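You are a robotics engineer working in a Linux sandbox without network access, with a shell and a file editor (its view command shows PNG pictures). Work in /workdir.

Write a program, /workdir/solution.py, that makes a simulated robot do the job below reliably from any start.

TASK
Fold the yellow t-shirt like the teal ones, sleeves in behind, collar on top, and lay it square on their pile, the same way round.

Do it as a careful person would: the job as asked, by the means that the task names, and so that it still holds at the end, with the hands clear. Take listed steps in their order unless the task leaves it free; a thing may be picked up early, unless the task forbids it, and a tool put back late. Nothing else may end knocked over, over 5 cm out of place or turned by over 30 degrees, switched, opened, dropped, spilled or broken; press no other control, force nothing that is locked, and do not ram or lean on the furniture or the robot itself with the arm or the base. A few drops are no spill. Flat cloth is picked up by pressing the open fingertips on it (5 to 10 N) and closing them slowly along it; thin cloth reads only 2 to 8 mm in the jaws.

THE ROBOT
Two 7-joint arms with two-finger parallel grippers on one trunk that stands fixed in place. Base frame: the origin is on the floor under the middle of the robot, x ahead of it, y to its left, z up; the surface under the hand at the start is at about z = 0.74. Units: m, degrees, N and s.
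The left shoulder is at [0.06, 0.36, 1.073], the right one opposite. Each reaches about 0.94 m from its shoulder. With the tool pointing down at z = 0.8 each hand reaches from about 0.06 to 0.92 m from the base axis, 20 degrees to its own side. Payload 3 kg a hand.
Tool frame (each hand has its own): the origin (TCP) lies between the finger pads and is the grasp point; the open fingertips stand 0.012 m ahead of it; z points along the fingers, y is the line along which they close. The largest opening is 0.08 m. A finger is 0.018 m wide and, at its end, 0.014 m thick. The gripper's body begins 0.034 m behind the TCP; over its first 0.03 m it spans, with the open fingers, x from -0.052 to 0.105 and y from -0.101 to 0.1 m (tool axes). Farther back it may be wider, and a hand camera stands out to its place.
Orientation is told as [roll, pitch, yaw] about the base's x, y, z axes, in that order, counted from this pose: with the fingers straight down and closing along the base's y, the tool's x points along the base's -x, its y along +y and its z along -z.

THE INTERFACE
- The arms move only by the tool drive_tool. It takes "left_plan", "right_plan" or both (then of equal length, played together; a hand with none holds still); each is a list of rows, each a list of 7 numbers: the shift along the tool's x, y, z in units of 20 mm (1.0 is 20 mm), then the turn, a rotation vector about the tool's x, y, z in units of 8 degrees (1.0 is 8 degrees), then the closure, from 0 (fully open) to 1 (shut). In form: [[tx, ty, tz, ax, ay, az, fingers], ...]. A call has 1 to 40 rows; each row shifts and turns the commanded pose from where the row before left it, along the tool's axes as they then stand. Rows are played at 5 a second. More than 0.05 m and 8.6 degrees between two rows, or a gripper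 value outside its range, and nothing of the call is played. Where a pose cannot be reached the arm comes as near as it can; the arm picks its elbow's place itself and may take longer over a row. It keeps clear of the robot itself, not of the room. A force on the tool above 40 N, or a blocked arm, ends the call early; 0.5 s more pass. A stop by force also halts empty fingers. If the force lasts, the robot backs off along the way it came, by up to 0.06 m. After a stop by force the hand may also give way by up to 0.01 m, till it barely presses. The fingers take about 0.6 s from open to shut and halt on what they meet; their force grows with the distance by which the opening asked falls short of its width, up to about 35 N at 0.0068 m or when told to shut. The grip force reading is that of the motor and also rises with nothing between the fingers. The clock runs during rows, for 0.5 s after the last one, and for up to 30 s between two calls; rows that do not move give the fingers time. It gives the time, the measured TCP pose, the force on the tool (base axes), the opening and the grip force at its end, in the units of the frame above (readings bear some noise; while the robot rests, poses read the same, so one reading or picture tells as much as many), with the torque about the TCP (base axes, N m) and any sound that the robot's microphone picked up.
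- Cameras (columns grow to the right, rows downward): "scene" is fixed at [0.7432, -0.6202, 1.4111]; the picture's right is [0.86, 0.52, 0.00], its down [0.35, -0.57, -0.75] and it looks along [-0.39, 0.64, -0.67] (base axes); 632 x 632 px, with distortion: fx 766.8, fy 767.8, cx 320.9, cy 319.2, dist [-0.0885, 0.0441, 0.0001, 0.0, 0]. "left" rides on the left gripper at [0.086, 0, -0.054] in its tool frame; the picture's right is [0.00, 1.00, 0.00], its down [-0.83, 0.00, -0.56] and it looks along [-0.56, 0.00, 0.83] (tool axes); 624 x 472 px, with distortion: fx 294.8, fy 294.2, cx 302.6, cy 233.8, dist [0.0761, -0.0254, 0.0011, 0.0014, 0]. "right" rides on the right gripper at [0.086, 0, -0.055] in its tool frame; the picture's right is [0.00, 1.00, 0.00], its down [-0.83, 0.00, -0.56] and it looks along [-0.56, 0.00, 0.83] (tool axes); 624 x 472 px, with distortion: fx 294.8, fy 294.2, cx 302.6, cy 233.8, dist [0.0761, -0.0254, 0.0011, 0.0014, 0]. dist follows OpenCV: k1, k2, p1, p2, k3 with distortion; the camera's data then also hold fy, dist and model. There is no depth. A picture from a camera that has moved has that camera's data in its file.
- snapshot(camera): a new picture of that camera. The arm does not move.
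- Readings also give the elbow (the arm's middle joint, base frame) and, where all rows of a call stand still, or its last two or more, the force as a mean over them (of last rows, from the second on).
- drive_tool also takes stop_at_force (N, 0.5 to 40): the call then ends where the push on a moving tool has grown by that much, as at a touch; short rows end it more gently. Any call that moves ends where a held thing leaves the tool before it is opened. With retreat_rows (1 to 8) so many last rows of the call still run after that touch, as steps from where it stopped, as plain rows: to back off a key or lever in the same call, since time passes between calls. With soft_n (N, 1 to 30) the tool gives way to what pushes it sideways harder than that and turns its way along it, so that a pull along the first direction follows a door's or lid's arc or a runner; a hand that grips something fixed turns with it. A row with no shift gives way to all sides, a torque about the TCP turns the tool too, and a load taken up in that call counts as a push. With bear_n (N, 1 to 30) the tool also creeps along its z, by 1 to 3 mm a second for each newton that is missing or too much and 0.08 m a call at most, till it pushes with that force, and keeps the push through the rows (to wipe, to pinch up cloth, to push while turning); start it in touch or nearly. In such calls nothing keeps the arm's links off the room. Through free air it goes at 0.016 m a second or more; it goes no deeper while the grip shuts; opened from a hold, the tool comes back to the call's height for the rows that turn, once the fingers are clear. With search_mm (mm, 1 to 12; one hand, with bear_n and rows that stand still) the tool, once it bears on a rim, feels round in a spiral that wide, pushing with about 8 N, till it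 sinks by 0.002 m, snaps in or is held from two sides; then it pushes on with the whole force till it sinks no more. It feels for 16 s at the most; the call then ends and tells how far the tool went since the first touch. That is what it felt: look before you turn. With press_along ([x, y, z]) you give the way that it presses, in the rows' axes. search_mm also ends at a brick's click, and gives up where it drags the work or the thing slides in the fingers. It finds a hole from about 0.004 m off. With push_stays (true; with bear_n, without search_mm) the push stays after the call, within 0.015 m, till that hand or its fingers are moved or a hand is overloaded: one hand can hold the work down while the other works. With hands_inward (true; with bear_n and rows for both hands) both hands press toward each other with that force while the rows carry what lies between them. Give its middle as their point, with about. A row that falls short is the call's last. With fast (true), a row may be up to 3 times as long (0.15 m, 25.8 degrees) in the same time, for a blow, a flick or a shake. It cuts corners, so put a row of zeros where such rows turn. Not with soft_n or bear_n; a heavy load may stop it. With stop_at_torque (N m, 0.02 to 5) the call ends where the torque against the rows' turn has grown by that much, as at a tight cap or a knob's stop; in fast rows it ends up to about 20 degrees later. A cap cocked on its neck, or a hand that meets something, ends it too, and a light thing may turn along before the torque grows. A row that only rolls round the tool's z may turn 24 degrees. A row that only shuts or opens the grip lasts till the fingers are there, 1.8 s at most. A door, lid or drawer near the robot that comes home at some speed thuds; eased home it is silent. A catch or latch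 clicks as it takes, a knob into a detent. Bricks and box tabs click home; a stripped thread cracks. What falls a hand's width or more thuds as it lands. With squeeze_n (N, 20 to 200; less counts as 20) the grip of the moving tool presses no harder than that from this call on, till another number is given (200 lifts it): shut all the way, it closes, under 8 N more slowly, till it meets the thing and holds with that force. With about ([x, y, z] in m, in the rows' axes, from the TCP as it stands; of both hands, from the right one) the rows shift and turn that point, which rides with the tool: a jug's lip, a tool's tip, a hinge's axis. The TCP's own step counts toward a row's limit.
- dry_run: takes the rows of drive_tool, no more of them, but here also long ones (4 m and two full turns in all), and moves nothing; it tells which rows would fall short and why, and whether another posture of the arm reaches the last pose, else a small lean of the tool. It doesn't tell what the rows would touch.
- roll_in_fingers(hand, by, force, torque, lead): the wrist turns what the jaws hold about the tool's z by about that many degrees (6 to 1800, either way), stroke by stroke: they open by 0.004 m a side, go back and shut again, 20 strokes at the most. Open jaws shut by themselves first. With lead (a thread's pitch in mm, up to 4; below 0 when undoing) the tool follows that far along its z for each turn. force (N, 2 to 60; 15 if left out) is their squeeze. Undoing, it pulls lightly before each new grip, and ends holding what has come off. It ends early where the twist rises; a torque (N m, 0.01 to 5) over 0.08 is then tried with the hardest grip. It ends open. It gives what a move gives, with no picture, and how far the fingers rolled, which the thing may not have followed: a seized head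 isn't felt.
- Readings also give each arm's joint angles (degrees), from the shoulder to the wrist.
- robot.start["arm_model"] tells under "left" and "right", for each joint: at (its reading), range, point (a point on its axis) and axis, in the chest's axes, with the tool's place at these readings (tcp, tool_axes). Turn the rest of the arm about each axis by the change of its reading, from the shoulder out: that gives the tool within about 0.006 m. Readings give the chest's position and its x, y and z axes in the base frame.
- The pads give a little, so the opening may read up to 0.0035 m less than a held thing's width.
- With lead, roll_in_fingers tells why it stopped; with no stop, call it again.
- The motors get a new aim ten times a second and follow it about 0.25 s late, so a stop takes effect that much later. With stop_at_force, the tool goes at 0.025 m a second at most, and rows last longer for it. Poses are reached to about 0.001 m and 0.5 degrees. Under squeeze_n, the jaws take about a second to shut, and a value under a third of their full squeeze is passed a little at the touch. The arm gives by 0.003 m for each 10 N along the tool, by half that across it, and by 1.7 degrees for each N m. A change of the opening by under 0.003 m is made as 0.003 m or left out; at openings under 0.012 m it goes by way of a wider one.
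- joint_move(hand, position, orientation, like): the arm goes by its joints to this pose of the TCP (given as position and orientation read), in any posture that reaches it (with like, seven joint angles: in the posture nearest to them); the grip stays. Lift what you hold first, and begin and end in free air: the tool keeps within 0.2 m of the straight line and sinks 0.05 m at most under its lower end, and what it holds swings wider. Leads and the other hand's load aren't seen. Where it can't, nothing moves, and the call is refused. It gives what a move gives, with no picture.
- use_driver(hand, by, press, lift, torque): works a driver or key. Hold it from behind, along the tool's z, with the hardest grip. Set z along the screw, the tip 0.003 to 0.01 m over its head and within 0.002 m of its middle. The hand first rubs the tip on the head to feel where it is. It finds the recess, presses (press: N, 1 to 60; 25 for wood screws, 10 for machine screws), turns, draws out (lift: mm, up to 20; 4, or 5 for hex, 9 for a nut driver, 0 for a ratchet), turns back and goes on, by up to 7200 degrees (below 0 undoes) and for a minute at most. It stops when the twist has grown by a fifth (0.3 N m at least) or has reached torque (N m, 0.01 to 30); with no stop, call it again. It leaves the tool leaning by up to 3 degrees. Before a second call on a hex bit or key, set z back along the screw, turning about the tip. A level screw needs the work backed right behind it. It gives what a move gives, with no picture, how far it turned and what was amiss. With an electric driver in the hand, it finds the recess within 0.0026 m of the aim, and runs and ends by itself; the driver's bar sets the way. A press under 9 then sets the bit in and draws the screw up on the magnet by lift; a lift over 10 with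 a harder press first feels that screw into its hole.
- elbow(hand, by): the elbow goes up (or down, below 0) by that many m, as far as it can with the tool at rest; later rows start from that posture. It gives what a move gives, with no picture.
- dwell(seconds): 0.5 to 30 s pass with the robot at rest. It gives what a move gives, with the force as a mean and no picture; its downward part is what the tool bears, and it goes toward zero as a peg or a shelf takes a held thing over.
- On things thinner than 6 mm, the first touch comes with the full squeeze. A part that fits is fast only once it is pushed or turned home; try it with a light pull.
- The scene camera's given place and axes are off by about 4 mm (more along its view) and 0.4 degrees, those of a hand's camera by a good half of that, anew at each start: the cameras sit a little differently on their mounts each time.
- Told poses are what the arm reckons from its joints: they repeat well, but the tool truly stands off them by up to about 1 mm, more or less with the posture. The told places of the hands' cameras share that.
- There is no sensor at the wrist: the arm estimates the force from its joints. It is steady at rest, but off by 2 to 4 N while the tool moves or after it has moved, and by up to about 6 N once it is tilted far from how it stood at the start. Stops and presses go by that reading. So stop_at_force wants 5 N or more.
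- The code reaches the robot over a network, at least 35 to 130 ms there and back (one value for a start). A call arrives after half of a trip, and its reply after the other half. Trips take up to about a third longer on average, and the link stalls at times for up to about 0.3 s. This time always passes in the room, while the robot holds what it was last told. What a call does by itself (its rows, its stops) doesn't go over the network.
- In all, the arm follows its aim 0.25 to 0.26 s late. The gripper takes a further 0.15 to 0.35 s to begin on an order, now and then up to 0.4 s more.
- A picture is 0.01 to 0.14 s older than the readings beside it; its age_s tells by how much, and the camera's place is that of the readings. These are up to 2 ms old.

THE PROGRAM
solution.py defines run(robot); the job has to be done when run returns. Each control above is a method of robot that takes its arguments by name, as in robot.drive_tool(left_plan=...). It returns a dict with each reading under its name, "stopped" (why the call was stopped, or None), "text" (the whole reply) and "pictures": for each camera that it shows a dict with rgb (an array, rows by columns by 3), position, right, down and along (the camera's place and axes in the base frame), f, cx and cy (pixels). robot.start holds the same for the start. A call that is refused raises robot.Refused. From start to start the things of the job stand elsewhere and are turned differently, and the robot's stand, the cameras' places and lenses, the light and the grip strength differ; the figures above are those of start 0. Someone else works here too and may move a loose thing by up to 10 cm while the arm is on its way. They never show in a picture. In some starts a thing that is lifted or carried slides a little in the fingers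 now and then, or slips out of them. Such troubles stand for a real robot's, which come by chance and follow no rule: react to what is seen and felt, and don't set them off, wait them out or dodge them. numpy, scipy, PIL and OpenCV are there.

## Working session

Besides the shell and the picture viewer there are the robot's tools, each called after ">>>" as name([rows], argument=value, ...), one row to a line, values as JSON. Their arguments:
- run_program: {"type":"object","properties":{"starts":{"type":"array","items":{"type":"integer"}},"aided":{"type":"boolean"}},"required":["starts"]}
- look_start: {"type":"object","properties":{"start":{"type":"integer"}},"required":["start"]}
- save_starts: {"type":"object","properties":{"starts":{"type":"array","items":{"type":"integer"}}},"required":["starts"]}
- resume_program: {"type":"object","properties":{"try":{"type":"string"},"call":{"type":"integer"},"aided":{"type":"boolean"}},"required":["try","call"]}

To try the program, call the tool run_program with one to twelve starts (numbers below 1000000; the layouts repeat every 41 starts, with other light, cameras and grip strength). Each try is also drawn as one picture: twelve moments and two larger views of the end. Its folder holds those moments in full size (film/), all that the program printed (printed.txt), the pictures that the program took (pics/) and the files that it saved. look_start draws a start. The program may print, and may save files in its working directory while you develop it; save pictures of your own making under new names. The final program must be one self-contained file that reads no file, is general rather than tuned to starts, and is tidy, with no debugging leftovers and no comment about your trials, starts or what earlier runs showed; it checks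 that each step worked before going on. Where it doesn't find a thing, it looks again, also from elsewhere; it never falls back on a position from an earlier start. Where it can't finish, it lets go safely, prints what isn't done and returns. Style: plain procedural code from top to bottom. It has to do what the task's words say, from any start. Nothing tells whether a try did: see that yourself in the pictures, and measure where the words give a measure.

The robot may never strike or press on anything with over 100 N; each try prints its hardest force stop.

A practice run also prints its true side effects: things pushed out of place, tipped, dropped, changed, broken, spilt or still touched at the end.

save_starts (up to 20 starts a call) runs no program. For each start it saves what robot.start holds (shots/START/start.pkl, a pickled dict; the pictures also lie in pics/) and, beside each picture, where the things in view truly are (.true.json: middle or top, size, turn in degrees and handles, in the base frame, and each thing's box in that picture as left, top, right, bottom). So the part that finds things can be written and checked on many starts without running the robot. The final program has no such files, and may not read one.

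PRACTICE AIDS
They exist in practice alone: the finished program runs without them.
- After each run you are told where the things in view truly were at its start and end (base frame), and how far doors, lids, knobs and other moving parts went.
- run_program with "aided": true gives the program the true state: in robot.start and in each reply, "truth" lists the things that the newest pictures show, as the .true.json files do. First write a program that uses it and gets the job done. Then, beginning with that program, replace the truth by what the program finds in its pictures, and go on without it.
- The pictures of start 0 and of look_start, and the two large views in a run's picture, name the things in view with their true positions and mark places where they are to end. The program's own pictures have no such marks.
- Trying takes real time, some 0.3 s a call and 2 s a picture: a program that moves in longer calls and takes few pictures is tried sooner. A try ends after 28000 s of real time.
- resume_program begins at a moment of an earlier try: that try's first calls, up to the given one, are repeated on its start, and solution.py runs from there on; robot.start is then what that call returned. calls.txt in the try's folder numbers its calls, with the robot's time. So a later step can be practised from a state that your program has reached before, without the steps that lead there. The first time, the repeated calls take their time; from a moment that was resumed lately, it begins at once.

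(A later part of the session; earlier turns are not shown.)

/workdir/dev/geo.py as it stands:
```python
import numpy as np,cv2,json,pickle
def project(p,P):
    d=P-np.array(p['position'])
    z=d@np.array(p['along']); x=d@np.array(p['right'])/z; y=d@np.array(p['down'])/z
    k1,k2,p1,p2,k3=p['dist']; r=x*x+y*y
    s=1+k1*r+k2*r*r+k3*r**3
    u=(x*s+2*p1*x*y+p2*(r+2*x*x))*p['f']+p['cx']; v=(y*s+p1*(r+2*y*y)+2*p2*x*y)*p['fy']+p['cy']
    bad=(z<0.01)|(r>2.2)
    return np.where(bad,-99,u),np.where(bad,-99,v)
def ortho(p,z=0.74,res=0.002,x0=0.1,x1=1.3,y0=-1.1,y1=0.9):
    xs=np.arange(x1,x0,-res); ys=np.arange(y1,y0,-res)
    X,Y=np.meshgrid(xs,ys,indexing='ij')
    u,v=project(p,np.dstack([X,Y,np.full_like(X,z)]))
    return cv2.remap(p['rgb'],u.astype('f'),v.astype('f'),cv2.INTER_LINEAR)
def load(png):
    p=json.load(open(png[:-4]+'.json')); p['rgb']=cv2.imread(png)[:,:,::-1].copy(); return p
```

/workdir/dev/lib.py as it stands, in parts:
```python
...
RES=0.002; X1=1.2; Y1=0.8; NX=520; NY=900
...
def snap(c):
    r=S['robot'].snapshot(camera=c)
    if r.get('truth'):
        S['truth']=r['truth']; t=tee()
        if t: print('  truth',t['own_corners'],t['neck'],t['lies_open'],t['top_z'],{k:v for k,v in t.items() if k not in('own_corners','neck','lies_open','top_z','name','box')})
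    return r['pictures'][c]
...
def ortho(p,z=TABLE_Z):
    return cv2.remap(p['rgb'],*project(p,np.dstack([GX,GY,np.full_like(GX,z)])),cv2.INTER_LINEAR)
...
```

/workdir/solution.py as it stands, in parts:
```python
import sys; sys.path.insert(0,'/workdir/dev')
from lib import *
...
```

>>> run_program(starts=[0,1,2,3,4,5,6,7,8,9,10,11], aided=true)

```text
start 0: the program ran to its end; ended at 69 s after 41 calls; force stops 0; side effects: none; picture: runs/006_start0/film.png
truly, at the start (base frame, m): yellow t-shirt middle [0.632, -0.176, 0.766], its own corners (two of the hem, then the upper outer ends) [[0.649, -0.185, 0.741], [0.623, -0.123, 0.741], [0.606, -0.084, 0.745], [0.688, -0.257, 0.741]], the middle of its top edge [0.647, -0.061, 0.741], 24% lying open; folded t-shirt middle [0.696, -0.6, 0.771], turned -63.0 degrees; folded t-shirt middle [0.703, -0.595, 0.75], turned -65.0 degrees
truly, at the end (base frame, m): yellow t-shirt middle [0.562, 0.026, 0.745], its own corners (two of the hem, then the upper outer ends) [[0.368, 0.167, 0.742], [0.387, -0.131, 0.759], [0.669, -0.149, 0.741], [0.641, 0.245, 0.746]], the middle of its top edge [0.754, 0.05, 0.742], 84% lying open
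 sim 2.2 l [0.3766, 0.1399, 0.8095] [0.2, 0.0, -50.0] w0.0403 F[0.6, -0.5, -0.5] r [0.3775, -0.1388, 0.8105] [-0.1, -0.1, 50.0] w0.0395 F[-1.4, -0.7, 0.9] 
  t=69.1 rows 5 real 4.4 sim 2.4 l [0.4755, 0.1708, 1.1712] [-0.2, 7.9, 0.0] w0.0801 F[0.4, -0.8, 0.5] r [0.4756, -0.1702, 1.1698] [-0.1, 7.9, 0.1] w0.0796 F[0.7, -0.8, 0.3] 
  truth [[0.368, 0.167, 0.742], [0.387, -0.131, 0.759], [0.669, -0.149, 0.741], [0.641, 0.245, 0.746]] [0.754, 0.05, 0.742] 0.84 0.77 {'centre': [0.562, 0.026, 0.745], 'corners': [[0.358, 0.156, 0.75], [0.372, -0.134, 0.744], [0.713, -0.159, 0.751], [0.635, 0.255, 0.742]]}
  truth [[0.368, 0.167, 0.742], [0.387, -0.131, 0.759], [0.669, -0.149, 0.741], [0.641, 0.245, 0.746]] [0.754, 0.05, 0.742] 0.84 0.77 {'centre': [0.562, 0.026, 0.745], 'corners': [[0.358, 0.156, 0.75], [0.372, -0.134, 0.744], [0.713, -0.159, 0.751], [0.635, 0.255, 0.742]]}
wall clock 00:24:03

start 1: the program ran to its end; ended at 66 s after 38 calls; force stops 0; side effects: none; picture: runs/006_start1/film.png
truly, at the start (base frame, m): yellow t-shirt middle [0.674, 0.009, 0.766], its own corners (two of the hem, then the upper outer ends) [[0.691, 0.002, 0.741], [0.661, 0.061, 0.741], [0.642, 0.099, 0.745], [0.735, -0.068, 0.741]], the middle of its top edge [0.682, 0.124, 0.741], 24% lying open; folded t-shirt middle [0.685, -0.34, 0.771], turned -89.0 degrees; folded t-shirt middle [0.695, -0.337, 0.75], turned -92.0 degrees
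truly, at the end (base frame, m): yellow t-shirt middle [0.577, 0.124, 0.754], its own corners (two of the hem, then the upper outer ends) [[0.445, 0.195, 0.749], [0.456, -0.097, 0.759], [0.6, 0.147, 0.779], [0.708, 0.255, 0.741]], the middle of its top edge [0.654, 0.214, 0.765], 44% lying open
16.9 sim 1.3 l [0.4707, 0.1796, 0.8082] [0.0, -0.3, -50.0] w0.0405 F[1.3, -0.2, 0.9] r [0.4678, -0.1013, 0.8103] [0.1, 0.5, 50.0] w0.0396 F[-1.6, 3.6, -2.7] 
  t=65.9 rows 5 real 6.6 sim 1.7 l [0.5716, 0.2095, 1.1687] [0.1, 8.2, 0.0] w0.0801 F[-1.1, -1.0, -0.2] r [0.5703, -0.1314, 1.1698] [0.2, 7.9, 0.2] w0.0796 F[0.1, 1.3, -1.7] 
  truth [[0.445, 0.195, 0.749], [0.456, -0.097, 0.759], [0.6, 0.147, 0.779], [0.708, 0.255, 0.741]] [0.654, 0.214, 0.765] 0.44 0.794 {'centre': [0.577, 0.124, 0.754], 'corners': [[0.445, 0.195, 0.749], [0.457, -0.106, 0.753], [0.713, 0.108, 0.754], [0.708, 0.257, 0.748]]}
  truth [[0.445, 0.195, 0.749], [0.456, -0.097, 0.759], [0.6, 0.147, 0.779], [0.708, 0.255, 0.741]] [0.654, 0.214, 0.765] 0.44 0.794 {'centre': [0.577, 0.124, 0.754], 'corners': [[0.445, 0.195, 0.749], [0.457, -0.106, 0.753], [0.713, 0.108, 0.754], [0.708, 0.257, 0.748]]}
wall clock 00:23:37

start 2: the program ran to its end; ended at 53 s after 31 calls; force stops 0; side effects: none; picture: runs/006_start2/film.png
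truly, at the start (base frame, m): yellow t-shirt middle [0.578, -0.135, 0.766], its own corners (two of the hem, then the upper outer ends) [[0.597, -0.136, 0.741], [0.547, -0.092, 0.741], [0.515, -0.064, 0.745], [0.664, -0.185, 0.741]], the middle of its top edge [0.542, -0.026, 0.741], 24% lying open; folded t-shirt middle [0.591, -0.584, 0.771], turned -99.0 degrees; folded t-shirt middle [0.601, -0.588, 0.75], turned -101.0 degrees
truly, at the end (base frame, m): yellow t-shirt middle [0.427, 0.034, 0.749], its own corners (two of the hem, then the upper outer ends) [[0.345, -0.227, 0.742], [0.599, -0.083, 0.742], [0.479, 0.246, 0.742], [0.535, 0.023, 0.755]], the middle of its top edge [0.355, 0.202, 0.766], 55% lying open
2132, 0.8149] [0.1, -0.2, -89.8] w0.0398 F[0.5, 0.5, -0.4] r [0.3413, -0.2127, 0.8154] [-0.2, -0.2, 89.8] w0.0400 F[0.6, -0.7, -1.3] 
  t=52.3 rows 6 real 3.6 sim 2.4 l [0.3768, 0.1692, 1.1699] [0.2, 8.1, 0.0] w0.0798 F[0.4, 0.4, -0.4] r [0.3755, -0.1703, 1.1694] [-0.2, 8.1, 0.2] w0.0800 F[0.9, 0.1, -1.5] 
  truth [[0.345, -0.227, 0.742], [0.599, -0.083, 0.742], [0.479, 0.246, 0.742], [0.535, 0.023, 0.755]] [0.355, 0.202, 0.766] 0.55 0.773 {'centre': [0.427, 0.034, 0.749], 'corners': [[0.326, 0.23, 0.755], [0.344, -0.23, 0.753], [0.599, -0.083, 0.742], [0.492, 0.242, 0.748]]}
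  truth [[0.345, -0.227, 0.742], [0.599, -0.083, 0.742], [0.479, 0.246, 0.742], [0.535, 0.023, 0.755]] [0.355, 0.202, 0.766] 0.55 0.773 {'centre': [0.427, 0.034, 0.749], 'corners': [[0.326, 0.23, 0.755], [0.344, -0.23, 0.753], [0.599, -0.083, 0.742], [0.492, 0.242, 0.748]]}
TROUBLE hem not open
wall clock 00:20:29

start 3: the program ran to its end; ended at 33 s after 23 calls; force stops 1, the hardest at 40 N; side effects: child tee is still touched; picture: runs/006_start3/film.png
truly, at the start (base frame, m): yellow t-shirt middle [0.542, -0.107, 0.766], its own corners (two of the hem, then the upper outer ends) [[0.561, -0.106, 0.741], [0.506, -0.068, 0.741], [0.471, -0.045, 0.745], [0.633, -0.146, 0.741]], the middle of its top edge [0.493, -0.003, 0.741], 24% lying open; folded t-shirt middle [0.545, -0.551, 0.771], turned -98.0 degrees; folded t-shirt middle [0.555, -0.555, 0.75], turned -101.0 degrees
truly, at the end (base frame, m): yellow t-shirt middle [0.37, 0.068, 0.752], its own corners (two of the hem, then the upper outer ends) [[0.435, 0.008, 0.746], [0.292, -0.136, 0.752], [0.409, -0.059, 0.741], [0.382, 0.252, 0.758]], the middle of its top edge [0.486, 0.096, 0.758], 41% lying open
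[0.382, 0.28, 0.7635] [-0.1, -0.2, -110.8] w0.0451 F[2.6, 0.3, -0.7] r [0.2977, -0.1229, 0.7624] [-0.1, 0.0, 76.9] w0.0447 F[-0.9, 1.9, -0.1] 
  t=31.9 rows 2 real 16.1 sim 1.2 l [0.3832, 0.2786, 0.7528] [-0.1, -0.2, -110.8] w0.0451 F[0.5, -1.0, -0.4] r [0.2967, -0.1226, 0.7545] [0.0, -0.2, 77.4] w0.0447 F[-0.8, 2.1, 4.4] 
  t=32.9 rows 1 real 20.4 sim 1.0 l [0.383, 0.2787, 0.7528] [0.0, 0.0, -110.9] w0.0048 F[1.2, 0.0, 0.3] r [0.2971, -0.1223, 0.7547] [0.0, -0.2, 77.4] w0.0134 F[-0.8, 1.5, 2.1] stopped in row 1 (left hand): the force on the tool passed its limit at 40 N (the readings are from after the stop); the commanded pose is now the measured one
   EXTRA ['stops so far: 1, the hardest at 40 N']
TROUBLE stopped in row 1 (left hand): the force on the tool passed its limit at 40 N (the readings are from after the stop); the commanded pose is now the measured one
wall clock 00:17:05

start 4: the program ran to its end; ended at 68 s after 41 calls; force stops 0; side effects: none; picture: runs/006_start4/film.png
truly, at the start (base frame, m): yellow t-shirt middle [0.661, -0.113, 0.766], its own corners (two of the hem, then the upper outer ends) [[0.677, -0.123, 0.741], [0.655, -0.06, 0.741], [0.64, -0.02, 0.745], [0.712, -0.198, 0.741]], the middle of its top edge [0.682, 0.0, 0.741], 24% lying open; folded t-shirt middle [0.623, -0.37, 0.771], turned -81.0 degrees; folded t-shirt middle [0.634, -0.359, 0.75], turned -84.0 degrees
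truly, at the end (base frame, m): yellow t-shirt middle [0.69, -0.105, 0.75], its own corners (two of the hem, then the upper outer ends) [[0.411, -0.136, 0.755], [0.639, -0.105, 0.741], [0.881, -0.078, 0.743], [0.733, -0.223, 0.747]], the middle of its top edge [0.847, -0.044, 0.76], 42% lying open
m 1.4 l [0.4315, 0.156, 0.8079] [0.0, -0.1, -49.8] w0.0400 F[0.0, -0.6, 1.0] r [0.4306, -0.1223, 0.8089] [0.1, 0.1, 50.2] w0.0395 F[0.6, 0.4, -1.5] 
  t=67.6 rows 5 real 1.9 sim 1.8 l [0.5296, 0.1876, 1.1704] [0.2, 7.9, 0.0] w0.0799 F[-0.8, 0.5, 1.0] r [0.5294, -0.1512, 1.1704] [0.0, 7.8, -0.1] w0.0795 F[0.1, 0.7, -1.2] 
  truth [[0.411, -0.136, 0.755], [0.639, -0.105, 0.741], [0.881, -0.078, 0.743], [0.733, -0.223, 0.747]] [0.847, -0.044, 0.76] 0.42 0.78 {'centre': [0.69, -0.105, 0.75], 'corners': [[0.416, -0.122, 0.751], [0.411, -0.136, 0.755], [0.882, -0.109, 0.742], [0.869, 0.004, 0.747]]}
  truth [[0.411, -0.136, 0.755], [0.639, -0.105, 0.741], [0.881, -0.078, 0.743], [0.733, -0.223, 0.747]] [0.847, -0.044, 0.76] 0.42 0.78 {'centre': [0.69, -0.105, 0.75], 'corners': [[0.416, -0.122, 0.751], [0.411, -0.136, 0.755], [0.882, -0.109, 0.742], [0.869, 0.004, 0.747]]}
wall clock 00:23:03

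start 5: the program ran to its end; ended at 49 s after 29 calls; force stops 0; side effects: none; picture: runs/006_start5/film.png
truly, at the start (base frame, m): yellow t-shirt middle [0.516, -0.199, 0.766], its own corners (two of the hem, then the upper outer ends) [[0.531, -0.211, 0.741], [0.514, -0.146, 0.741], [0.503, -0.105, 0.745], [0.558, -0.288, 0.741]], the middle of its top edge [0.547, -0.089, 0.741], 24% lying open; folded t-shirt middle [0.452, -0.627, 0.771], turned -92.0 degrees; folded t-shirt middle [0.462, -0.626, 0.75], turned -94.0 degrees
truly, at the end (base frame, m): yellow t-shirt middle [0.404, 0.026, 0.748], its own corners (two of the hem, then the upper outer ends) [[0.436, -0.221, 0.751], [0.461, -0.16, 0.742], [0.495, 0.157, 0.743], [0.564, 0.094, 0.759]], the middle of its top edge [0.345, 0.206, 0.748], 53% lying open
2119, 0.8153] [0.0, -0.2, -89.9] w0.0400 F[-1.0, 0.1, 0.7] r [0.3416, -0.2139, 0.8148] [0.0, 0.1, 90.0] w0.0396 F[0.2, -0.8, 0.5] 
  t=48.9 rows 6 real 2.6 sim 2.3 l [0.3784, 0.1711, 1.1702] [-0.2, 7.9, 0.0] w0.0801 F[1.0, -0.7, 1.1] r [0.3773, -0.1706, 1.1701] [-0.1, 7.8, 0.0] w0.0794 F[0.5, -0.8, 0.2] 
  truth [[0.436, -0.221, 0.751], [0.461, -0.16, 0.742], [0.495, 0.157, 0.743], [0.564, 0.094, 0.759]] [0.345, 0.206, 0.748] 0.53 0.774 {'centre': [0.404, 0.026, 0.748], 'corners': [[0.306, -0.197, 0.751], [0.436, -0.221, 0.751], [0.572, 0.084, 0.757], [0.333, 0.234, 0.762]]}
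  truth [[0.436, -0.221, 0.751], [0.461, -0.16, 0.742], [0.495, 0.157, 0.743], [0.564, 0.094, 0.759]] [0.345, 0.206, 0.748] 0.53 0.774 {'centre': [0.404, 0.026, 0.748], 'corners': [[0.306, -0.197, 0.751], [0.436, -0.221, 0.751], [0.572, 0.084, 0.757], [0.333, 0.234, 0.762]]}
TROUBLE hem not open
wall clock 00:20:02

start 6: the program ran to its end; ended at 65 s after 41 calls; force stops 0; side effects: none; picture: runs/006_start6/film.png
truly, at the start (base frame, m): yellow t-shirt middle [0.65, -0.036, 0.766], its own corners (two of the hem, then the upper outer ends) [[0.668, -0.04, 0.741], [0.626, 0.012, 0.741], [0.599, 0.045, 0.745], [0.725, -0.099, 0.741]], the middle of its top edge [0.633, 0.078, 0.741], 24% lying open; folded t-shirt middle [0.536, -0.435, 0.771], turned -68.0 degrees; folded t-shirt middle [0.544, -0.427, 0.75], turned -70.0 degrees
truly, at the end (base frame, m): yellow t-shirt middle [0.549, -0.004, 0.746], its own corners (two of the hem, then the upper outer ends) [[0.383, 0.166, 0.757], [0.394, -0.133, 0.765], [0.62, -0.173, 0.745], [0.602, 0.176, 0.741]], the middle of its top edge [0.746, -0.004, 0.742], 78% lying open
im 1.5 l [0.3733, 0.1402, 0.8111] [0.3, 0.1, -49.8] w0.0400 F[0.8, 0.5, -0.7] r [0.3734, -0.1403, 0.8103] [-0.1, -0.1, 50.2] w0.0401 F[2.6, -0.3, 0.3] 
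  t=65.0 rows 5 real 5.8 sim 2.2 l [0.4751, 0.1701, 1.1705] [0.0, 8.1, -0.4] w0.0800 F[1.0, 1.2, -1.5] r [0.4742, -0.169, 1.1705] [0.0, 8.0, -0.2] w0.0800 F[1.3, -1.0, -1.8] 
  truth [[0.383, 0.166, 0.757], [0.394, -0.133, 0.765], [0.62, -0.173, 0.745], [0.602, 0.176, 0.741]] [0.746, -0.004, 0.742] 0.78 0.773 {'centre': [0.549, -0.004, 0.746], 'corners': [[0.368, 0.161, 0.757], [0.372, -0.128, 0.747], [0.684, -0.184, 0.748], [0.69, 0.13, 0.748]]}
  truth [[0.383, 0.166, 0.757], [0.394, -0.133, 0.765], [0.62, -0.173, 0.745], [0.602, 0.176, 0.741]] [0.746, -0.004, 0.742] 0.78 0.773 {'centre': [0.549, -0.004, 0.746], 'corners': [[0.368, 0.161, 0.757], [0.372, -0.128, 0.747], [0.684, -0.184, 0.748], [0.69, 0.13, 0.748]]}
wall clock 00:24:15

start 7: the program ran to its end; ended at 45 s after 31 calls; force stops 0; side effects: none; picture: runs/006_start7/film.png
truly, at the start (base frame, m): yellow t-shirt middle [0.652, -0.051, 0.766], its own corners (two of the hem, then the upper outer ends) [[0.667, -0.064, 0.741], [0.654, 0.002, 0.741], [0.646, 0.043, 0.745], [0.69, -0.143, 0.741]], the middle of its top edge [0.691, 0.057, 0.741], 24% lying open; folded t-shirt middle [0.663, -0.52, 0.771], turned -61.0 degrees; folded t-shirt middle [0.669, -0.516, 0.75], turned -63.0 degrees
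truly, at the end (base frame, m): yellow t-shirt middle [0.459, 0.044, 0.747], its own corners (two of the hem, then the upper outer ends) [[0.499, -0.014, 0.751], [0.383, -0.222, 0.748], [0.678, -0.05, 0.747], [0.405, 0.186, 0.764]], the middle of its top edge [0.559, 0.16, 0.758], 64% lying open
142, 0.8154] [0.0, 0.1, -89.8] w0.0396 F[-0.5, -0.2, 0.0] r [0.3976, -0.2153, 0.8153] [0.1, 0.2, 90.0] w0.0394 F[-0.1, -0.4, -2.0] 
  t=44.7 rows 6 real 4.4 sim 2.0 l [0.4779, 0.1693, 1.1696] [0.1, 8.1, -0.1] w0.0796 F[1.0, 0.4, -1.9] r [0.4789, -0.1708, 1.1699] [-0.1, 8.0, -0.3] w0.0796 F[-0.2, -2.1, -0.4] 
  truth [[0.499, -0.014, 0.751], [0.383, -0.222, 0.748], [0.678, -0.05, 0.747], [0.405, 0.186, 0.764]] [0.559, 0.16, 0.758] 0.64 0.785 {'centre': [0.459, 0.044, 0.747], 'corners': [[0.383, -0.222, 0.748], [0.677, -0.061, 0.746], [0.614, 0.159, 0.75], [0.39, 0.239, 0.758]]}
  truth [[0.499, -0.014, 0.751], [0.383, -0.222, 0.748], [0.678, -0.05, 0.747], [0.405, 0.186, 0.764]] [0.559, 0.16, 0.758] 0.64 0.785 {'centre': [0.459, 0.044, 0.747], 'corners': [[0.383, -0.222, 0.748], [0.677, -0.061, 0.746], [0.614, 0.159, 0.75], [0.39, 0.239, 0.758]]}
TROUBLE hem not open
wall clock 00:21:08

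start 8: the program ran to its end; ended at 81 s after 41 calls; force stops 0; side effects: none; picture: runs/006_start8/film.png
truly, at the start (base frame, m): yellow t-shirt middle [0.629, -0.168, 0.766], its own corners (two of the hem, then the upper outer ends) [[0.645, -0.178, 0.741], [0.623, -0.115, 0.741], [0.608, -0.075, 0.745], [0.68, -0.253, 0.741]], the middle of its top edge [0.651, -0.055, 0.741], 24% lying open; folded t-shirt middle [0.604, -0.42, 0.771], turned -69.0 degrees; folded t-shirt middle [0.612, -0.412, 0.75], turned -71.0 degrees
truly, at the end (base frame, m): yellow t-shirt middle [0.636, -0.121, 0.753], its own corners (two of the hem, then the upper outer ends) [[0.369, -0.159, 0.751], [0.614, -0.106, 0.745], [0.81, -0.204, 0.761], [0.705, -0.096, 0.77]], the middle of its top edge [0.775, -0.076, 0.77], 39% lying open
im 1.4 l [0.378, 0.1415, 0.811] [0.0, 0.0, -50.0] w0.0401 F[-0.7, -1.8, 0.5] r [0.3803, -0.14, 0.8087] [-0.2, -0.2, 50.0] w0.0398 F[-0.3, 0.0, 0.2] 
  t=80.6 rows 5 real 3.5 sim 2.5 l [0.4781, 0.17, 1.1714] [-0.1, 8.0, 0.0] w0.0799 F[-1.7, -1.9, 0.0] r [0.478, -0.1692, 1.1699] [-0.3, 8.2, 0.0] w0.0799 F[-0.6, 0.2, -0.8] 
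  truth [[0.369, -0.159, 0.751], [0.614, -0.106, 0.745], [0.81, -0.204, 0.761], [0.705, -0.096, 0.77]] [0.775, -0.076, 0.77] 0.39 0.785 {'centre': [0.636, -0.121, 0.753], 'corners': [[0.366, -0.143, 0.757], [0.36, -0.159, 0.756], [0.831, -0.205, 0.75], [0.794, -0.044, 0.772]]}
  truth [[0.369, -0.159, 0.751], [0.614, -0.106, 0.745], [0.81, -0.204, 0.761], [0.705, -0.096, 0.77]] [0.775, -0.076, 0.77] 0.39 0.785 {'centre': [0.636, -0.121, 0.753], 'corners': [[0.366, -0.143, 0.757], [0.36, -0.159, 0.756], [0.831, -0.205, 0.75], [0.794, -0.044, 0.772]]}
wall clock 00:25:24

start 9: the program ran to its end; ended at 67 s after 38 calls; force stops 0; side effects: none; picture: runs/006_start9/film.png
truly, at the start (base frame, m): yellow t-shirt middle [0.67, -0.261, 0.766], its own corners (two of the hem, then the upper outer ends) [[0.687, -0.27, 0.741], [0.658, -0.209, 0.741], [0.64, -0.171, 0.745], [0.729, -0.341, 0.741]], the middle of its top edge [0.68, -0.147, 0.741], 24% lying open; folded t-shirt middle [0.565, -0.649, 0.771], turned -80.0 degrees; folded t-shirt middle [0.576, -0.637, 0.75], turned -82.0 degrees
truly, at the end (base frame, m): yellow t-shirt middle [0.641, -0.122, 0.753], its own corners (two of the hem, then the upper outer ends) [[0.369, -0.152, 0.744], [0.653, -0.191, 0.77], [0.826, -0.04, 0.741], [0.653, -0.168, 0.741]], the middle of its top edge [0.751, -0.086, 0.744], 39% lying open
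8 l [0.3823, 0.1395, 0.8105] [0.0, 0.2, -49.9] w0.0399 F[0.6, -1.6, -0.6] r [0.3827, -0.1384, 0.8084] [0.0, -0.1, 50.1] w0.0405 F[0.0, 0.1, 0.7] 
  t=67.1 rows 5 real 1.8 sim 1.8 l [0.4824, 0.1701, 1.1697] [0.1, 7.6, 0.3] w0.0801 F[2.3, 0.5, -0.9] r [0.4827, -0.171, 1.1699] [0.0, 8.0, -0.1] w0.0801 F[-0.1, 0.2, 0.4] 
  truth [[0.369, -0.152, 0.744], [0.653, -0.191, 0.77], [0.826, -0.04, 0.741], [0.653, -0.168, 0.741]] [0.751, -0.086, 0.744] 0.39 0.792 {'centre': [0.641, -0.122, 0.753], 'corners': [[0.381, -0.124, 0.741], [0.369, -0.152, 0.744], [0.827, -0.168, 0.75], [0.835, -0.024, 0.751]]}
  truth [[0.369, -0.152, 0.744], [0.653, -0.191, 0.77], [0.826, -0.04, 0.741], [0.653, -0.168, 0.741]] [0.751, -0.086, 0.744] 0.39 0.792 {'centre': [0.641, -0.122, 0.753], 'corners': [[0.381, -0.124, 0.741], [0.369, -0.152, 0.744], [0.827, -0.168, 0.75], [0.835, -0.024, 0.751]]}
wall clock 00:23:18

start 10: the program ran to its end; ended at 66 s after 41 calls; force stops 0; side effects: none; picture: runs/006_start10/film.png
truly, at the start (base frame, m): yellow t-shirt middle [0.688, 0.064, 0.766], its own corners (two of the hem, then the upper outer ends) [[0.706, 0.058, 0.741], [0.669, 0.114, 0.741], [0.646, 0.149, 0.745], [0.758, -0.007, 0.741]], the middle of its top edge [0.682, 0.178, 0.741], 24% lying open; folded t-shirt middle [0.742, -0.311, 0.771], turned -74.0 degrees; folded t-shirt middle [0.752, -0.3, 0.75], turned -76.0 degrees
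truly, at the end (base frame, m): yellow t-shirt middle [0.62, 0.079, 0.745], its own corners (two of the hem, then the upper outer ends) [[0.394, 0.227, 0.747], [0.399, -0.079, 0.749], [0.713, -0.065, 0.741], [0.714, 0.235, 0.741]], the middle of its top edge [0.813, 0.083, 0.744], 89% lying open
im 1.3 l [0.4211, 0.2248, 0.8084] [0.2, -0.4, -49.9] w0.0404 F[-0.7, -1.1, -0.5] r [0.4192, -0.0576, 0.8102] [-0.2, 0.1, 50.2] w0.0404 F[0.2, -0.2, -1.7] 
  t=66.0 rows 5 real 4.5 sim 1.9 l [0.5206, 0.2518, 1.1704] [0.2, 8.0, -0.3] w0.0800 F[-0.3, 0.2, 0.5] r [0.5205, -0.086, 1.17] [0.0, 8.1, -0.3] w0.0800 F[0.2, 0.7, -0.8] 
  truth [[0.394, 0.227, 0.747], [0.399, -0.079, 0.749], [0.713, -0.065, 0.741], [0.714, 0.235, 0.741]] [0.813, 0.083, 0.744] 0.89 0.768 {'centre': [0.62, 0.079, 0.745], 'corners': [[0.394, 0.227, 0.747], [0.399, -0.079, 0.749], [0.767, -0.099, 0.749], [0.744, 0.269, 0.744]]}
  truth [[0.394, 0.227, 0.747], [0.399, -0.079, 0.749], [0.713, -0.065, 0.741], [0.714, 0.235, 0.741]] [0.813, 0.083, 0.744] 0.89 0.768 {'centre': [0.62, 0.079, 0.745], 'corners': [[0.394, 0.227, 0.747], [0.399, -0.079, 0.749], [0.767, -0.099, 0.749], [0.744, 0.269, 0.744]]}
wall clock 00:23:42

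start 11: the program ran to its end; ended at 83 s after 41 calls; force stops 0; side effects: none; picture: runs/006_start11/film.png
truly, at the start (base frame, m): yellow t-shirt middle [0.633, -0.02, 0.766], its own corners (two of the hem, then the upper outer ends) [[0.652, -0.02, 0.741], [0.601, 0.023, 0.741], [0.569, 0.05, 0.745], [0.72, -0.068, 0.741]], the middle of its top edge [0.595, 0.089, 0.741], 24% lying open; folded t-shirt middle [0.533, -0.407, 0.771], turned -110.0 degrees; folded t-shirt middle [0.543, -0.404, 0.75], turned -113.0 degrees
truly, at the end (base frame, m): yellow t-shirt middle [0.563, 0.001, 0.746], its own corners (two of the hem, then the upper outer ends) [[0.375, -0.156, 0.758], [0.384, 0.128, 0.758], [0.689, 0.143, 0.768], [0.644, -0.175, 0.772]], the middle of its top edge [0.757, -0.008, 0.742], 80% lying open
3 sim 2.6 l [0.38, 0.1391, 0.8091] [0.0, 0.1, -49.6] w0.0403 F[2.8, -1.6, -1.1] r [0.3815, -0.1393, 0.8099] [-0.2, 0.2, 49.8] w0.0398 F[-0.5, 0.9, -0.6] 
  t=82.8 rows 5 real 3.0 sim 2.3 l [0.4811, 0.1702, 1.1709] [0.0, 7.9, -0.3] w0.0799 F[-1.4, -1.3, -1.3] r [0.4794, -0.17, 1.1706] [0.2, 8.1, -0.2] w0.0797 F[1.3, 0.8, -1.2] 
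  truth [[0.375, -0.156, 0.758], [0.384, 0.128, 0.758], [0.689, 0.143, 0.768], [0.644, -0.175, 0.772]] [0.757, -0.008, 0.742] 0.8 0.775 {'centre': [0.563, 0.001, 0.746], 'corners': [[0.366, 0.142, 0.759], [0.369, -0.15, 0.753], [0.659, -0.18, 0.757], [0.709, 0.185, 0.749]]}
  truth [[0.375, -0.156, 0.758], [0.384, 0.128, 0.758], [0.689, 0.143, 0.768], [0.644, -0.175, 0.772]] [0.757, -0.008, 0.742] 0.8 0.775 {'centre': [0.563, 0.001, 0.746], 'corners': [[0.366, 0.142, 0.759], [0.369, -0.15, 0.753], [0.659, -0.18, 0.757], [0.709, 0.185, 0.749]]}
wall clock 00:25:50
```

```bash
cd /workdir && cat > dev/stages.py <<'E'
import sys,glob; sys.path.insert(0,'/workdir/dev')
from lib import *
run=sys.argv[1]; names=sys.argv[2].split(','); cols=int(sys.argv[3])
tiles=[]
for d in sorted(glob.glob(f'runs/{run}_start*'),key=lambda s:int(s.split('start')[-1])):
    for n in names:
        im=np.zeros((280,330,3),'u1')
        if os.path.exists(f'{d}/{n}.pkl'):
            pics,T,near,yc=pickle.load(open(f'{d}/{n}.pkl','rb'))
            o=ortho(pics[0],.745).copy()
            px=lambda p:(int((Y1-p[1])/RES),int((X1-p[0])/RES))
            for p,c in zip(T['own_corners']+[T['neck']],[(255,0,0)]*2+[(0,0,255)]*2+[(0,255,0)]): cv2.circle(o,px(p),2,c,-1)
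            j,i=px((near+0.53,yc+0.33)); im=o[i:i+280,j:j+330].copy()
        cv2.putText(im,d.split('start')[-1]+' '+n,(3,14),0,.5,(255,255,255)); tiles.append(im)
while len(tiles)%cols: tiles.append(tiles[0]*0)
cv2.imwrite('dev/o.png',np.vstack([np.hstack(tiles[i:i+cols]) for i in range(0,len(tiles),cols)])[:,:,::-1])
E
python3 dev/stages.py 006 l1,l2,l3 6; grep -h "stopped'" runs/006_start0/printed.txt | cut -c1-500; for s in 0 1 2 3 4 5 6 7 8 9 10 11; do echo -n "$s: "; grep -A1 "rows 1 " runs/006_start$s/printed.txt | grep -v stopped | sed -E 's/.*rows ([0-9]+) real [0-9.]+ sim ([0-9.]+)/\1:\2s/; s/ [lr] \[[^]]*, ([0-9.]+)\] \[[^]]*\] (w[0-9.]+) F\[[^]]*, ([-0-9.]+)\]/ \2/g' | tr -d '\n-' | sed 's/w0.0/w/g'; echo; done
```

```text
{'stopped': None, 'text': 'right hand would fall short: row 2 (row 2: the arm is stretched; short by 0.201 m and 0.0 degrees; no clear posture reaches the last pose from here)', 'right hand would fall short': 'row 2 (row 2: the arm is stretched; short by 0.201 m and 0.0 degrees; no clear posture reaches the last pose from here)', 'truth': [{'name': 'yellow t-shirt', 'centre': [0.632, -0.176, 0.766], 'corners': [[0.526, -0.126, 0.745], [0.56, -0.245, 0.771], [0.719, -0.279, 0.747], [0.68, -0.071,
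{'stopped': None, 'text': 'every row is in reach', 'every row is in reach': '', 'truth': [{'name': 'yellow t-shirt', 'centre': [0.632, -0.176, 0.766], 'corners': [[0.526, -0.126, 0.745], [0.56, -0.245, 0.771], [0.719, -0.279, 0.747], [0.68, -0.071, 0.748]], 'top_z': 0.813, 'own_corners': [[0.649, -0.185, 0.741], [0.623, -0.123, 0.741], [0.606, -0.084, 0.745], [0.688, -0.257, 0.741]], 'lies_open': 0.24, 'neck': [0.647, -0.061, 0.741]}], 'pictures': {}}
0: 1:1.0s w450 1:2.6s w036 12:2.9s w034 1:0.8s w450 w445 1:3.2s w042 w034 10:2.7s w042 w031 1:1.2s w042 w031   truth [[0.649, 0.002, 0.916], [0.632, 0.229, 1.098], [0.596, 0.08, 0.8], [0.625, 0.198, 1.088]] [0.619, 0.155, 0.903] 0.17 1.119 {'centre': [0.619, 0.024, 1.002], 'corners': [[0.622, 0.243, 1.092], [0.625, 0.23, 1.092], [0.632, 0.229, 1.098], [0.628, 0.24, 1.093]]}1:0.8s w450 w450 1:1.7s w034 w026 26:6.6s w034 w026 
1: 1:1.9s w033 20:4.6s w033 1:1.8s w040 w020 9:3.1s w040 w020 1:1.0s w040 w020   truth [[0.723, 0.046, 0.899], [0.721, 0.196, 1.094], [0.691, 0.034, 0.78], [0.713, 0.253, 1.068]] [0.711, 0.198, 0.897] 0.18 1.118 {'centre': [0.715, 0.066, 0.989], 'corners': [[0.715, 0.277, 1.09], [0.721, 0.196, 1.094], [0.721, 0.196, 1.094], [0.725, 0.276, 1.1]]}1:5.5s w062 w018 26:5.8s w035 w018 
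2: 1:0.8s w450 1:1.6s w037 30:6.6s w037 1:0.8s w450 w447 1:2.4s w030 w030 9:2.6s w027 w030 1:2.7s w027 w030   truth [[0.526, 0.233, 1.09], [0.539, 0.082, 0.827], [0.526, 0.249, 0.954], [0.561, 0.022, 0.906]] [0.533, 0.199, 1.095] 0.2 1.102 {'centre': [0.529, 0.035, 1.001], 'corners': [[0.526, 0.233, 1.09], [0.526, 0.233, 1.09], [0.537, 0.244, 0.943], [0.525, 0.248, 0.966]]}
3: 1:5.5s w061 13:3.2s w058    EXTRA ['stops so far: 1, the hardest at 40 N']
4: 1:0.8s w449 1:2.8s w043 12:3.1s w043 1:0.7s w449 w449 1:2.6s w041 w034 9:2.4s w041 w034 1:0.9s w041 w034   truth [[0.68, 0.22, 1.093], [0.687, 0.058, 0.838], [0.684, 0.219, 0.929], [0.711, 0.059, 0.894]] [0.692, 0.225, 1.078] 0.17 1.118 {'centre': [0.68, 0.058, 1.008], 'corners': [[0.643, 0.222, 0.982], [0.68, 0.22, 1.093], [0.68, 0.22, 1.093], [0.683, 0.261, 1.093]]}1:0.7s w449 w449 1:2.4s w000 w036 28:7.1s w000 w036 
5: 1:1.9s w037 12:3.0s w035 1:5.7s w053 w026 9:2.4s w051 w024 1:2.3s w051 w024   truth [[0.527, 0.224, 0.991], [0.512, 0.16, 0.95], [0.521, 0.145, 0.919], [0.573, 0.072, 0.884]] [0.529, 0.207, 1.084] 0.16 1.118 {'centre': [0.53, 0.016, 1.025], 'corners': [[0.525, 0.233, 1.103], [0.512, 0.219, 0.996], [0.527, 0.23, 1.098], [0.535, 0.238, 1.095]]}
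6: 1:0.8s w450 1:1.3s w037 13:3.2s w037 1:0.8s w450 w447 1:1.9s w039 w031 9:2.4s w037 w030 1:0.9s w037 w030   truth [[0.629, 0.004, 0.903], [0.624, 0.235, 1.087], [0.625, 0.089, 0.801], [0.624, 0.196, 1.071]] [0.636, 0.142, 0.895] 0.17 1.115 {'centre': [0.622, 0.02, 0.993], 'corners': [[0.624, 0.236, 1.097], [0.624, 0.235, 1.087], [0.629, 0.23, 1.079], [0.624, 0.236, 1.097]]}1:0.8s w447 w449 1:5.5s w031 w032 26:5.9s w030 w031 
7: 1:1.6s w043 12:3.1s w041 1:2.2s w060 w026 9:3.1s w056 w026 1:2.1s w056 w026   truth [[0.673, 0.026, 1.001], [0.627, 0.234, 1.103], [0.632, 0.048, 0.81], [0.625, 0.19, 1.101]] [0.681, 0.141, 0.951] 0.23 1.123 {'centre': [0.634, 0.037, 1.022], 'corners': [[0.623, 0.231, 1.094], [0.628, 0.234, 1.094], [0.627, 0.235, 1.081], [0.621, 0.239, 1.083]]}
8: 1:0.8s w449 1:5.6s w051 13:3.3s w037 1:0.8s w449 w449 1:5.6s w075 w031 10:2.6s w071 w031 1:2.1s w071 w031   truth [[0.628, 0.235, 1.086], [0.622, 0.059, 0.849], [0.615, 0.169, 0.934], [0.645, 0.034, 0.893]] [0.633, 0.218, 1.062] 0.14 1.118 {'centre': [0.628, 0.045, 1.016], 'corners': [[0.616, 0.244, 1.083], [0.627, 0.243, 1.092], [0.627, 0.243, 1.092], [0.632, 0.243, 1.086]]}1:0.8s w449 w449 1:2.6s w000 w031 28:7.0s w000 w031 
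9: 1:2.3s w036 17:4.0s w033 1:2.8s w039 w036 9:2.3s w039 w036 1:2.2s w039 w036   truth [[0.626, 0.24, 1.078], [0.63, 0.081, 0.854], [0.63, 0.204, 0.927], [0.665, 0.015, 0.921]] [0.632, 0.205, 1.089] 0.17 1.124 {'centre': [0.632, 0.038, 1.027], 'corners': [[0.631, 0.249, 1.09], [0.626, 0.24, 1.078], [0.633, 0.234, 1.094], [0.634, 0.248, 1.08]]}1:2.5s w000 w036 28:7.1s w000 w036 
10: 1:0.7s w450 1:5.6s w060 19:4.4s w056 1:0.8s w450 w446 1:2.5s w040 w022 9:2.4s w040 w022 1:0.9s w040 w022   truth [[0.676, 0.088, 0.897], [0.669, 0.15, 1.092], [0.664, 0.007, 0.779], [0.657, 0.286, 1.089]] [0.675, 0.237, 0.897] 0.16 1.119 {'centre': [0.669, 0.107, 0.989], 'corners': [[0.668, 0.323, 1.102], [0.669, 0.15, 1.092], [0.67, 0.15, 1.082], [0.668, 0.323, 1.102]]}1:0.8s w450 w450 1:2.0s w028 w026 26:5.9s w026 w024 
11: 1:5.6s w052 31:6.8s w040 1:5.6s w043 w050 9:2.9s w041 w038 1:2.7s w022 w040 28:6.3s w023 w038 
```

View /workdir/dev/o.png

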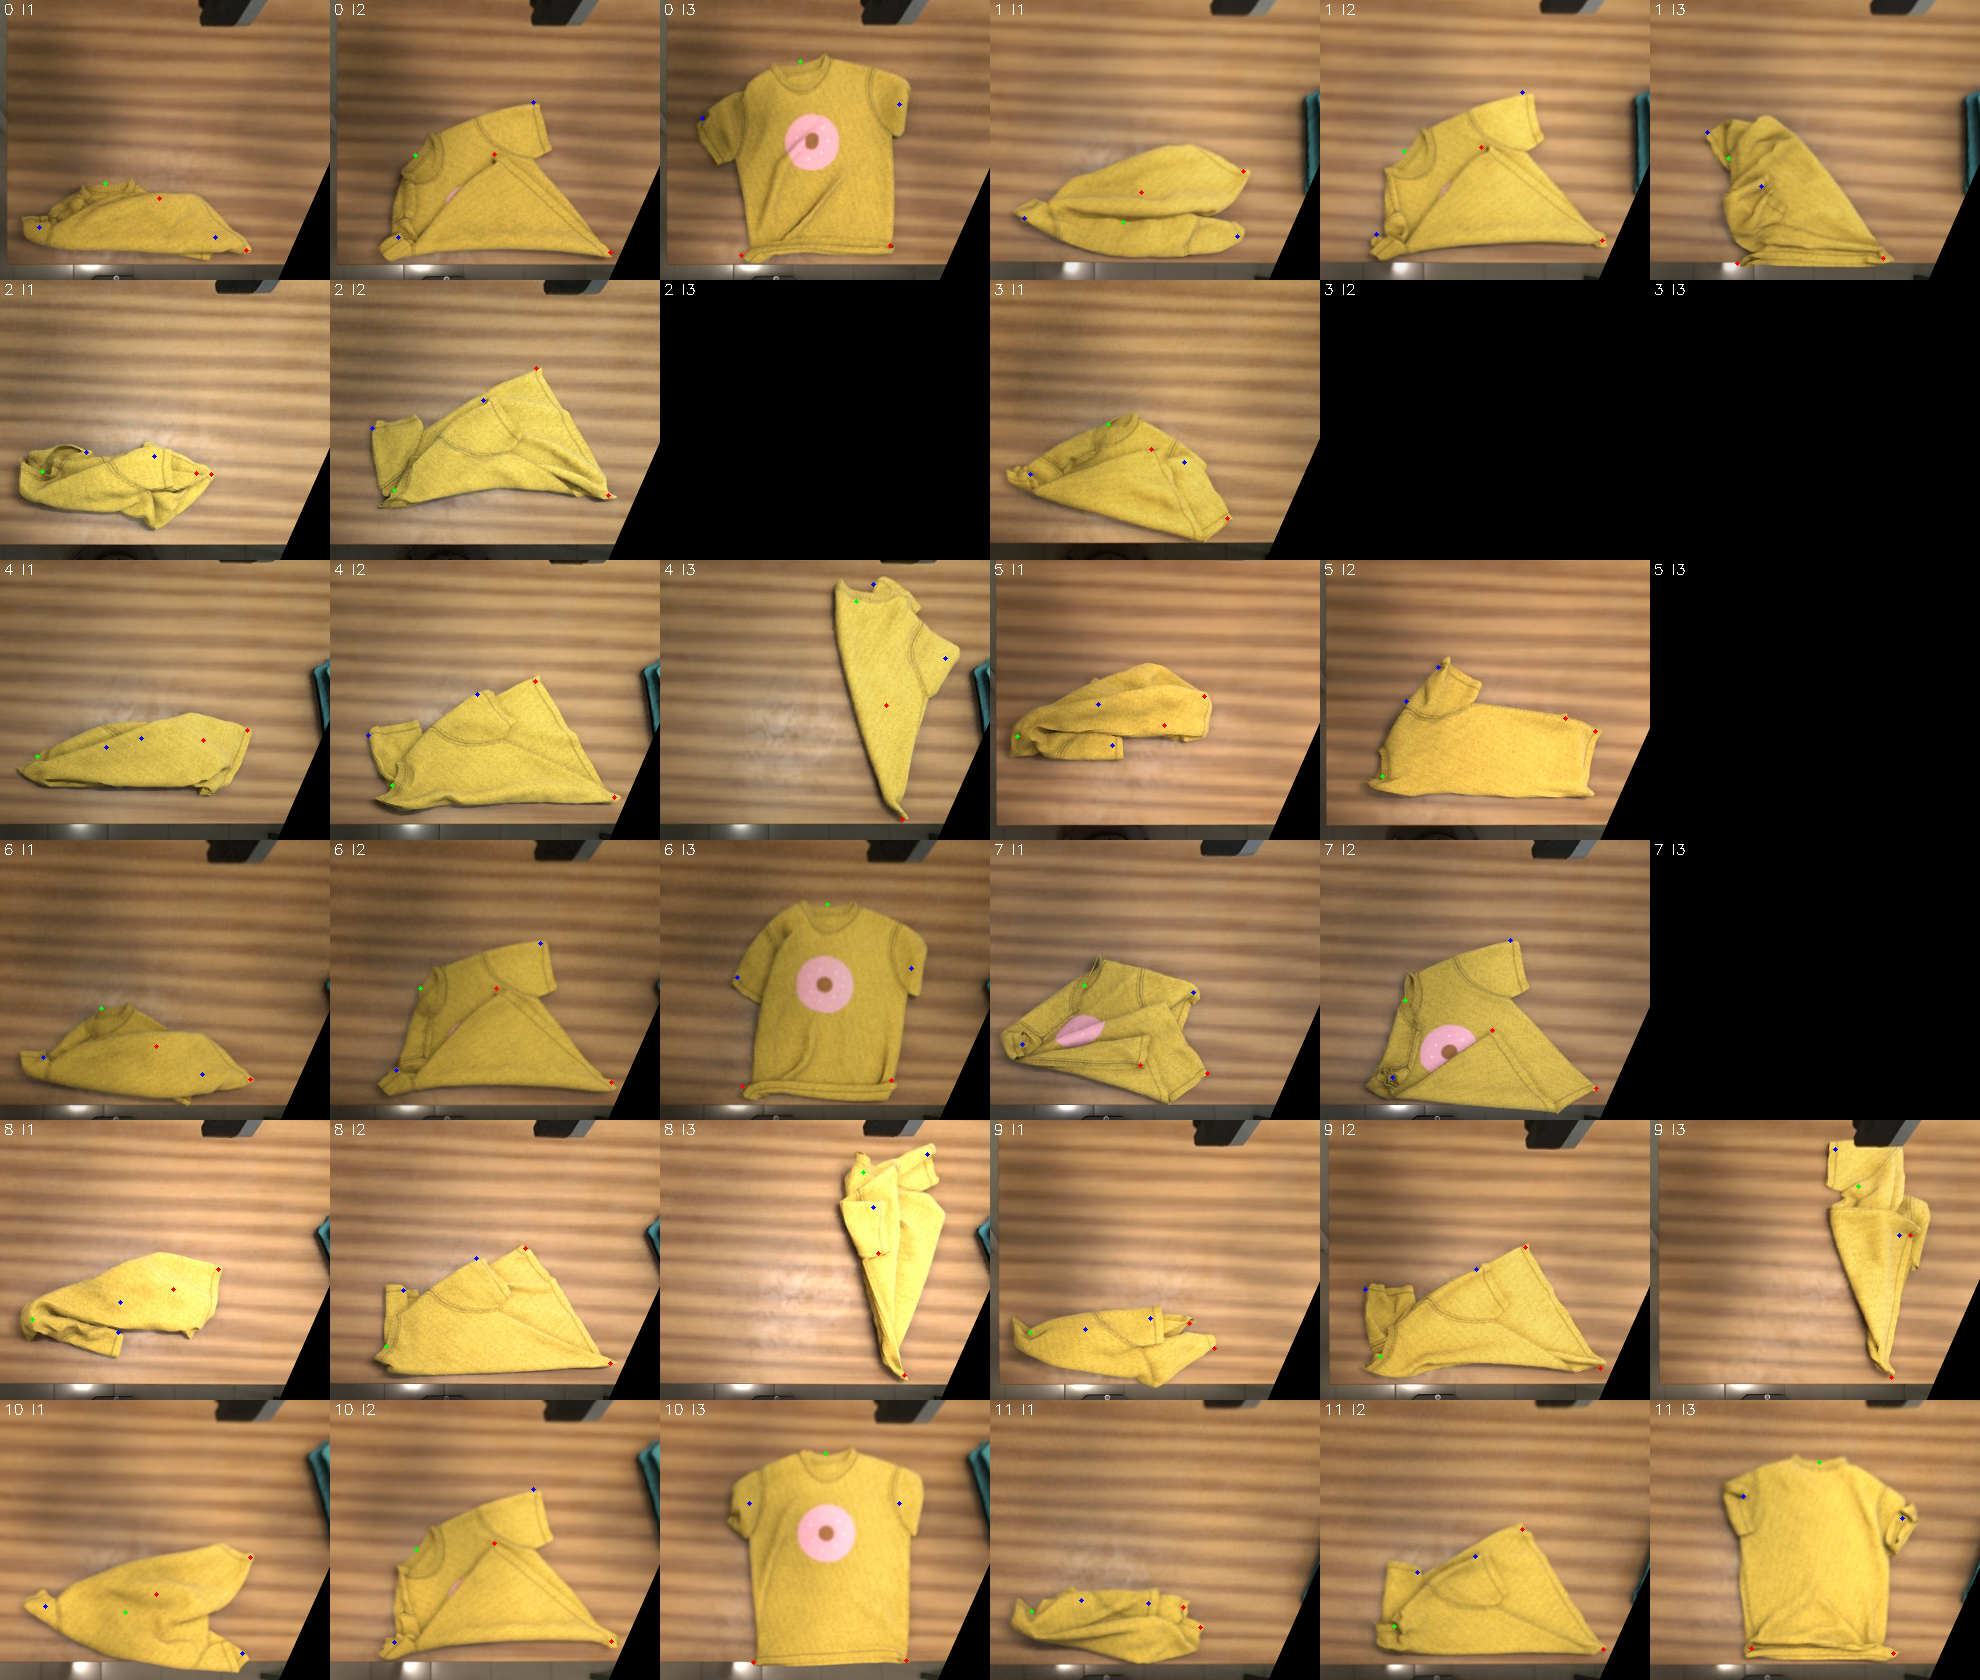

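```bash
cd /workdir && cat > solution.py <<'E'
import time,os
def run(robot):
    print(os.getcwd(),time.strftime('%X')); robot.dwell(seconds=15); print(time.strftime('%X'))
E
cat > dev/t.py <<'E'
import sys; sys.path.insert(0,'dev')
import geo,pickle,cv2,numpy as np
ims=[]
for s,n,k in [(10,'l3',0),(4,'l2',1),(6,'l2',1),(11,'l3',0),(8,'l2',1),(8,'l2',0)]:
    pics,T,near,yc=pickle.load(open(f'runs/006_start{s}/{n}.pkl','rb'))
    ims.append(geo.ortho(pics[k],.744,.001,near-.03,near+.47-1e-6,yc-.29,yc+.29-1e-6))
cv2.imwrite('dev/o.png',np.vstack([np.hstack(ims[:3]),np.hstack(ims[3:])])[:,:,::-1])
E
python3 dev/t.py; grep -v truth runs/006_start4/printed.txt | tail -10 | cut -c1-230
```

```text
  t=44.8 rows 7 real 7.1 sim 2.8 l [0.5306, 0.187, 1.1704] [0.1, 8.2, 0.3] w0.0799 F[0.3, -0.1, 0.0] r [0.5297, -0.152, 1.1699] [-0.2, 7.8, 0.3] w0.0799 F[-0.5, 0.4, -0.6] 
  t=48.6 rows 13 real 8.7 sim 3.8 l [0.6649, -0.0591, 0.7623] [-0.1, 0.1, 169.4] w0.0449 F[-1.0, -0.5, 0.7] r [0.4579, -0.1976, 0.7633] [0.3, -0.1, 79.3] w0.0449 F[0.3, -0.5, -0.8] 
  t=49.3 rows 1 real 10.0 sim 0.7 l [0.6649, -0.0591, 0.7604] [-0.1, 0.2, 169.4] w0.0449 F[-0.9, -0.5, 1.8] r [0.4577, -0.1975, 0.7609] [0.2, -0.1, 79.3] w0.0449 F[0.0, -0.2, 0.4] 
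  t=51.7 rows 1 real 33.6 sim 2.4 l [0.6649, -0.0591, 0.7553] [0.0, 0.4, 169.0] w0.0000 F[-0.2, -2.6, 6.6] r [0.459, -0.1973, 0.757] [0.1, -0.2, 79.4] w0.0036 F[-2.0, 1.3, 5.8] 
  t=58.8 rows 28 real 86.7 sim 7.1 l [0.902, 0.158, 1.1968] [52.7, -10.7, -95.4] w0.0000 F[-0.1, -1.4, -1.2] r [0.899, -0.1245, 1.1977] [-52.9, -12.8, 96.2] w0.0036 F[-1.5, 0.2, -2.1] 
  t=64.4 rows 21 real 66.4 sim 5.6 l [0.4313, 0.1558, 0.7636] [-0.2, -0.3, -49.9] w0.0000 F[0.3, -0.5, 1.1] r [0.4305, -0.1217, 0.7644] [0.1, 0.1, 50.2] w0.0035 F[0.5, -0.2, 0.6] 
  t=65.8 rows 2 real 12.6 sim 1.4 l [0.4315, 0.156, 0.8079] [0.0, -0.1, -49.8] w0.0400 F[0.0, -0.6, 1.0] r [0.4306, -0.1223, 0.8089] [0.1, 0.1, 50.2] w0.0395 F[0.6, 0.4, -1.5] 
  t=67.6 rows 5 real 1.9 sim 1.8 l [0.5296, 0.1876, 1.1704] [0.2, 7.9, 0.0] w0.0799 F[-0.8, 0.5, 1.0] r [0.5294, -0.1512, 1.1704] [0.0, 7.8, -0.1] w0.0795 F[0.1, 0.7, -1.2] 
wall clock 00:23:03
                                                                                                                                                                                                                                      
```

>>> resume_program(try="006_start4", call=1)

```text
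start 4: the program ran to its end; ended at 17 s after 1 calls; force stops 0; side effects: none; picture: runs/007_start4/film.png
truly, at the start (base frame, m): yellow t-shirt middle [0.661, -0.113, 0.766], its own corners (two of the hem, then the upper outer ends) [[0.677, -0.123, 0.741], [0.655, -0.06, 0.741], [0.64, -0.02, 0.745], [0.712, -0.198, 0.741]], the middle of its top edge [0.682, 0.0, 0.741], 24% lying open; folded t-shirt middle [0.623, -0.37, 0.771], turned -81.0 degrees; folded t-shirt middle [0.634, -0.359, 0.75], turned -84.0 degrees
truly, at the end (base frame, m): yellow t-shirt middle [0.661, -0.113, 0.766], its own corners (two of the hem, then the upper outer ends) [[0.677, -0.123, 0.741], [0.655, -0.06, 0.741], [0.64, -0.02, 0.745], [0.712, -0.198, 0.741]], the middle of its top edge [0.682, 0.0, 0.741], 24% lying open; folded t-shirt middle [0.623, -0.37, 0.771], turned -81.0 degrees
/workdir/runs/007_start4 00:28:57
00:29:07
```

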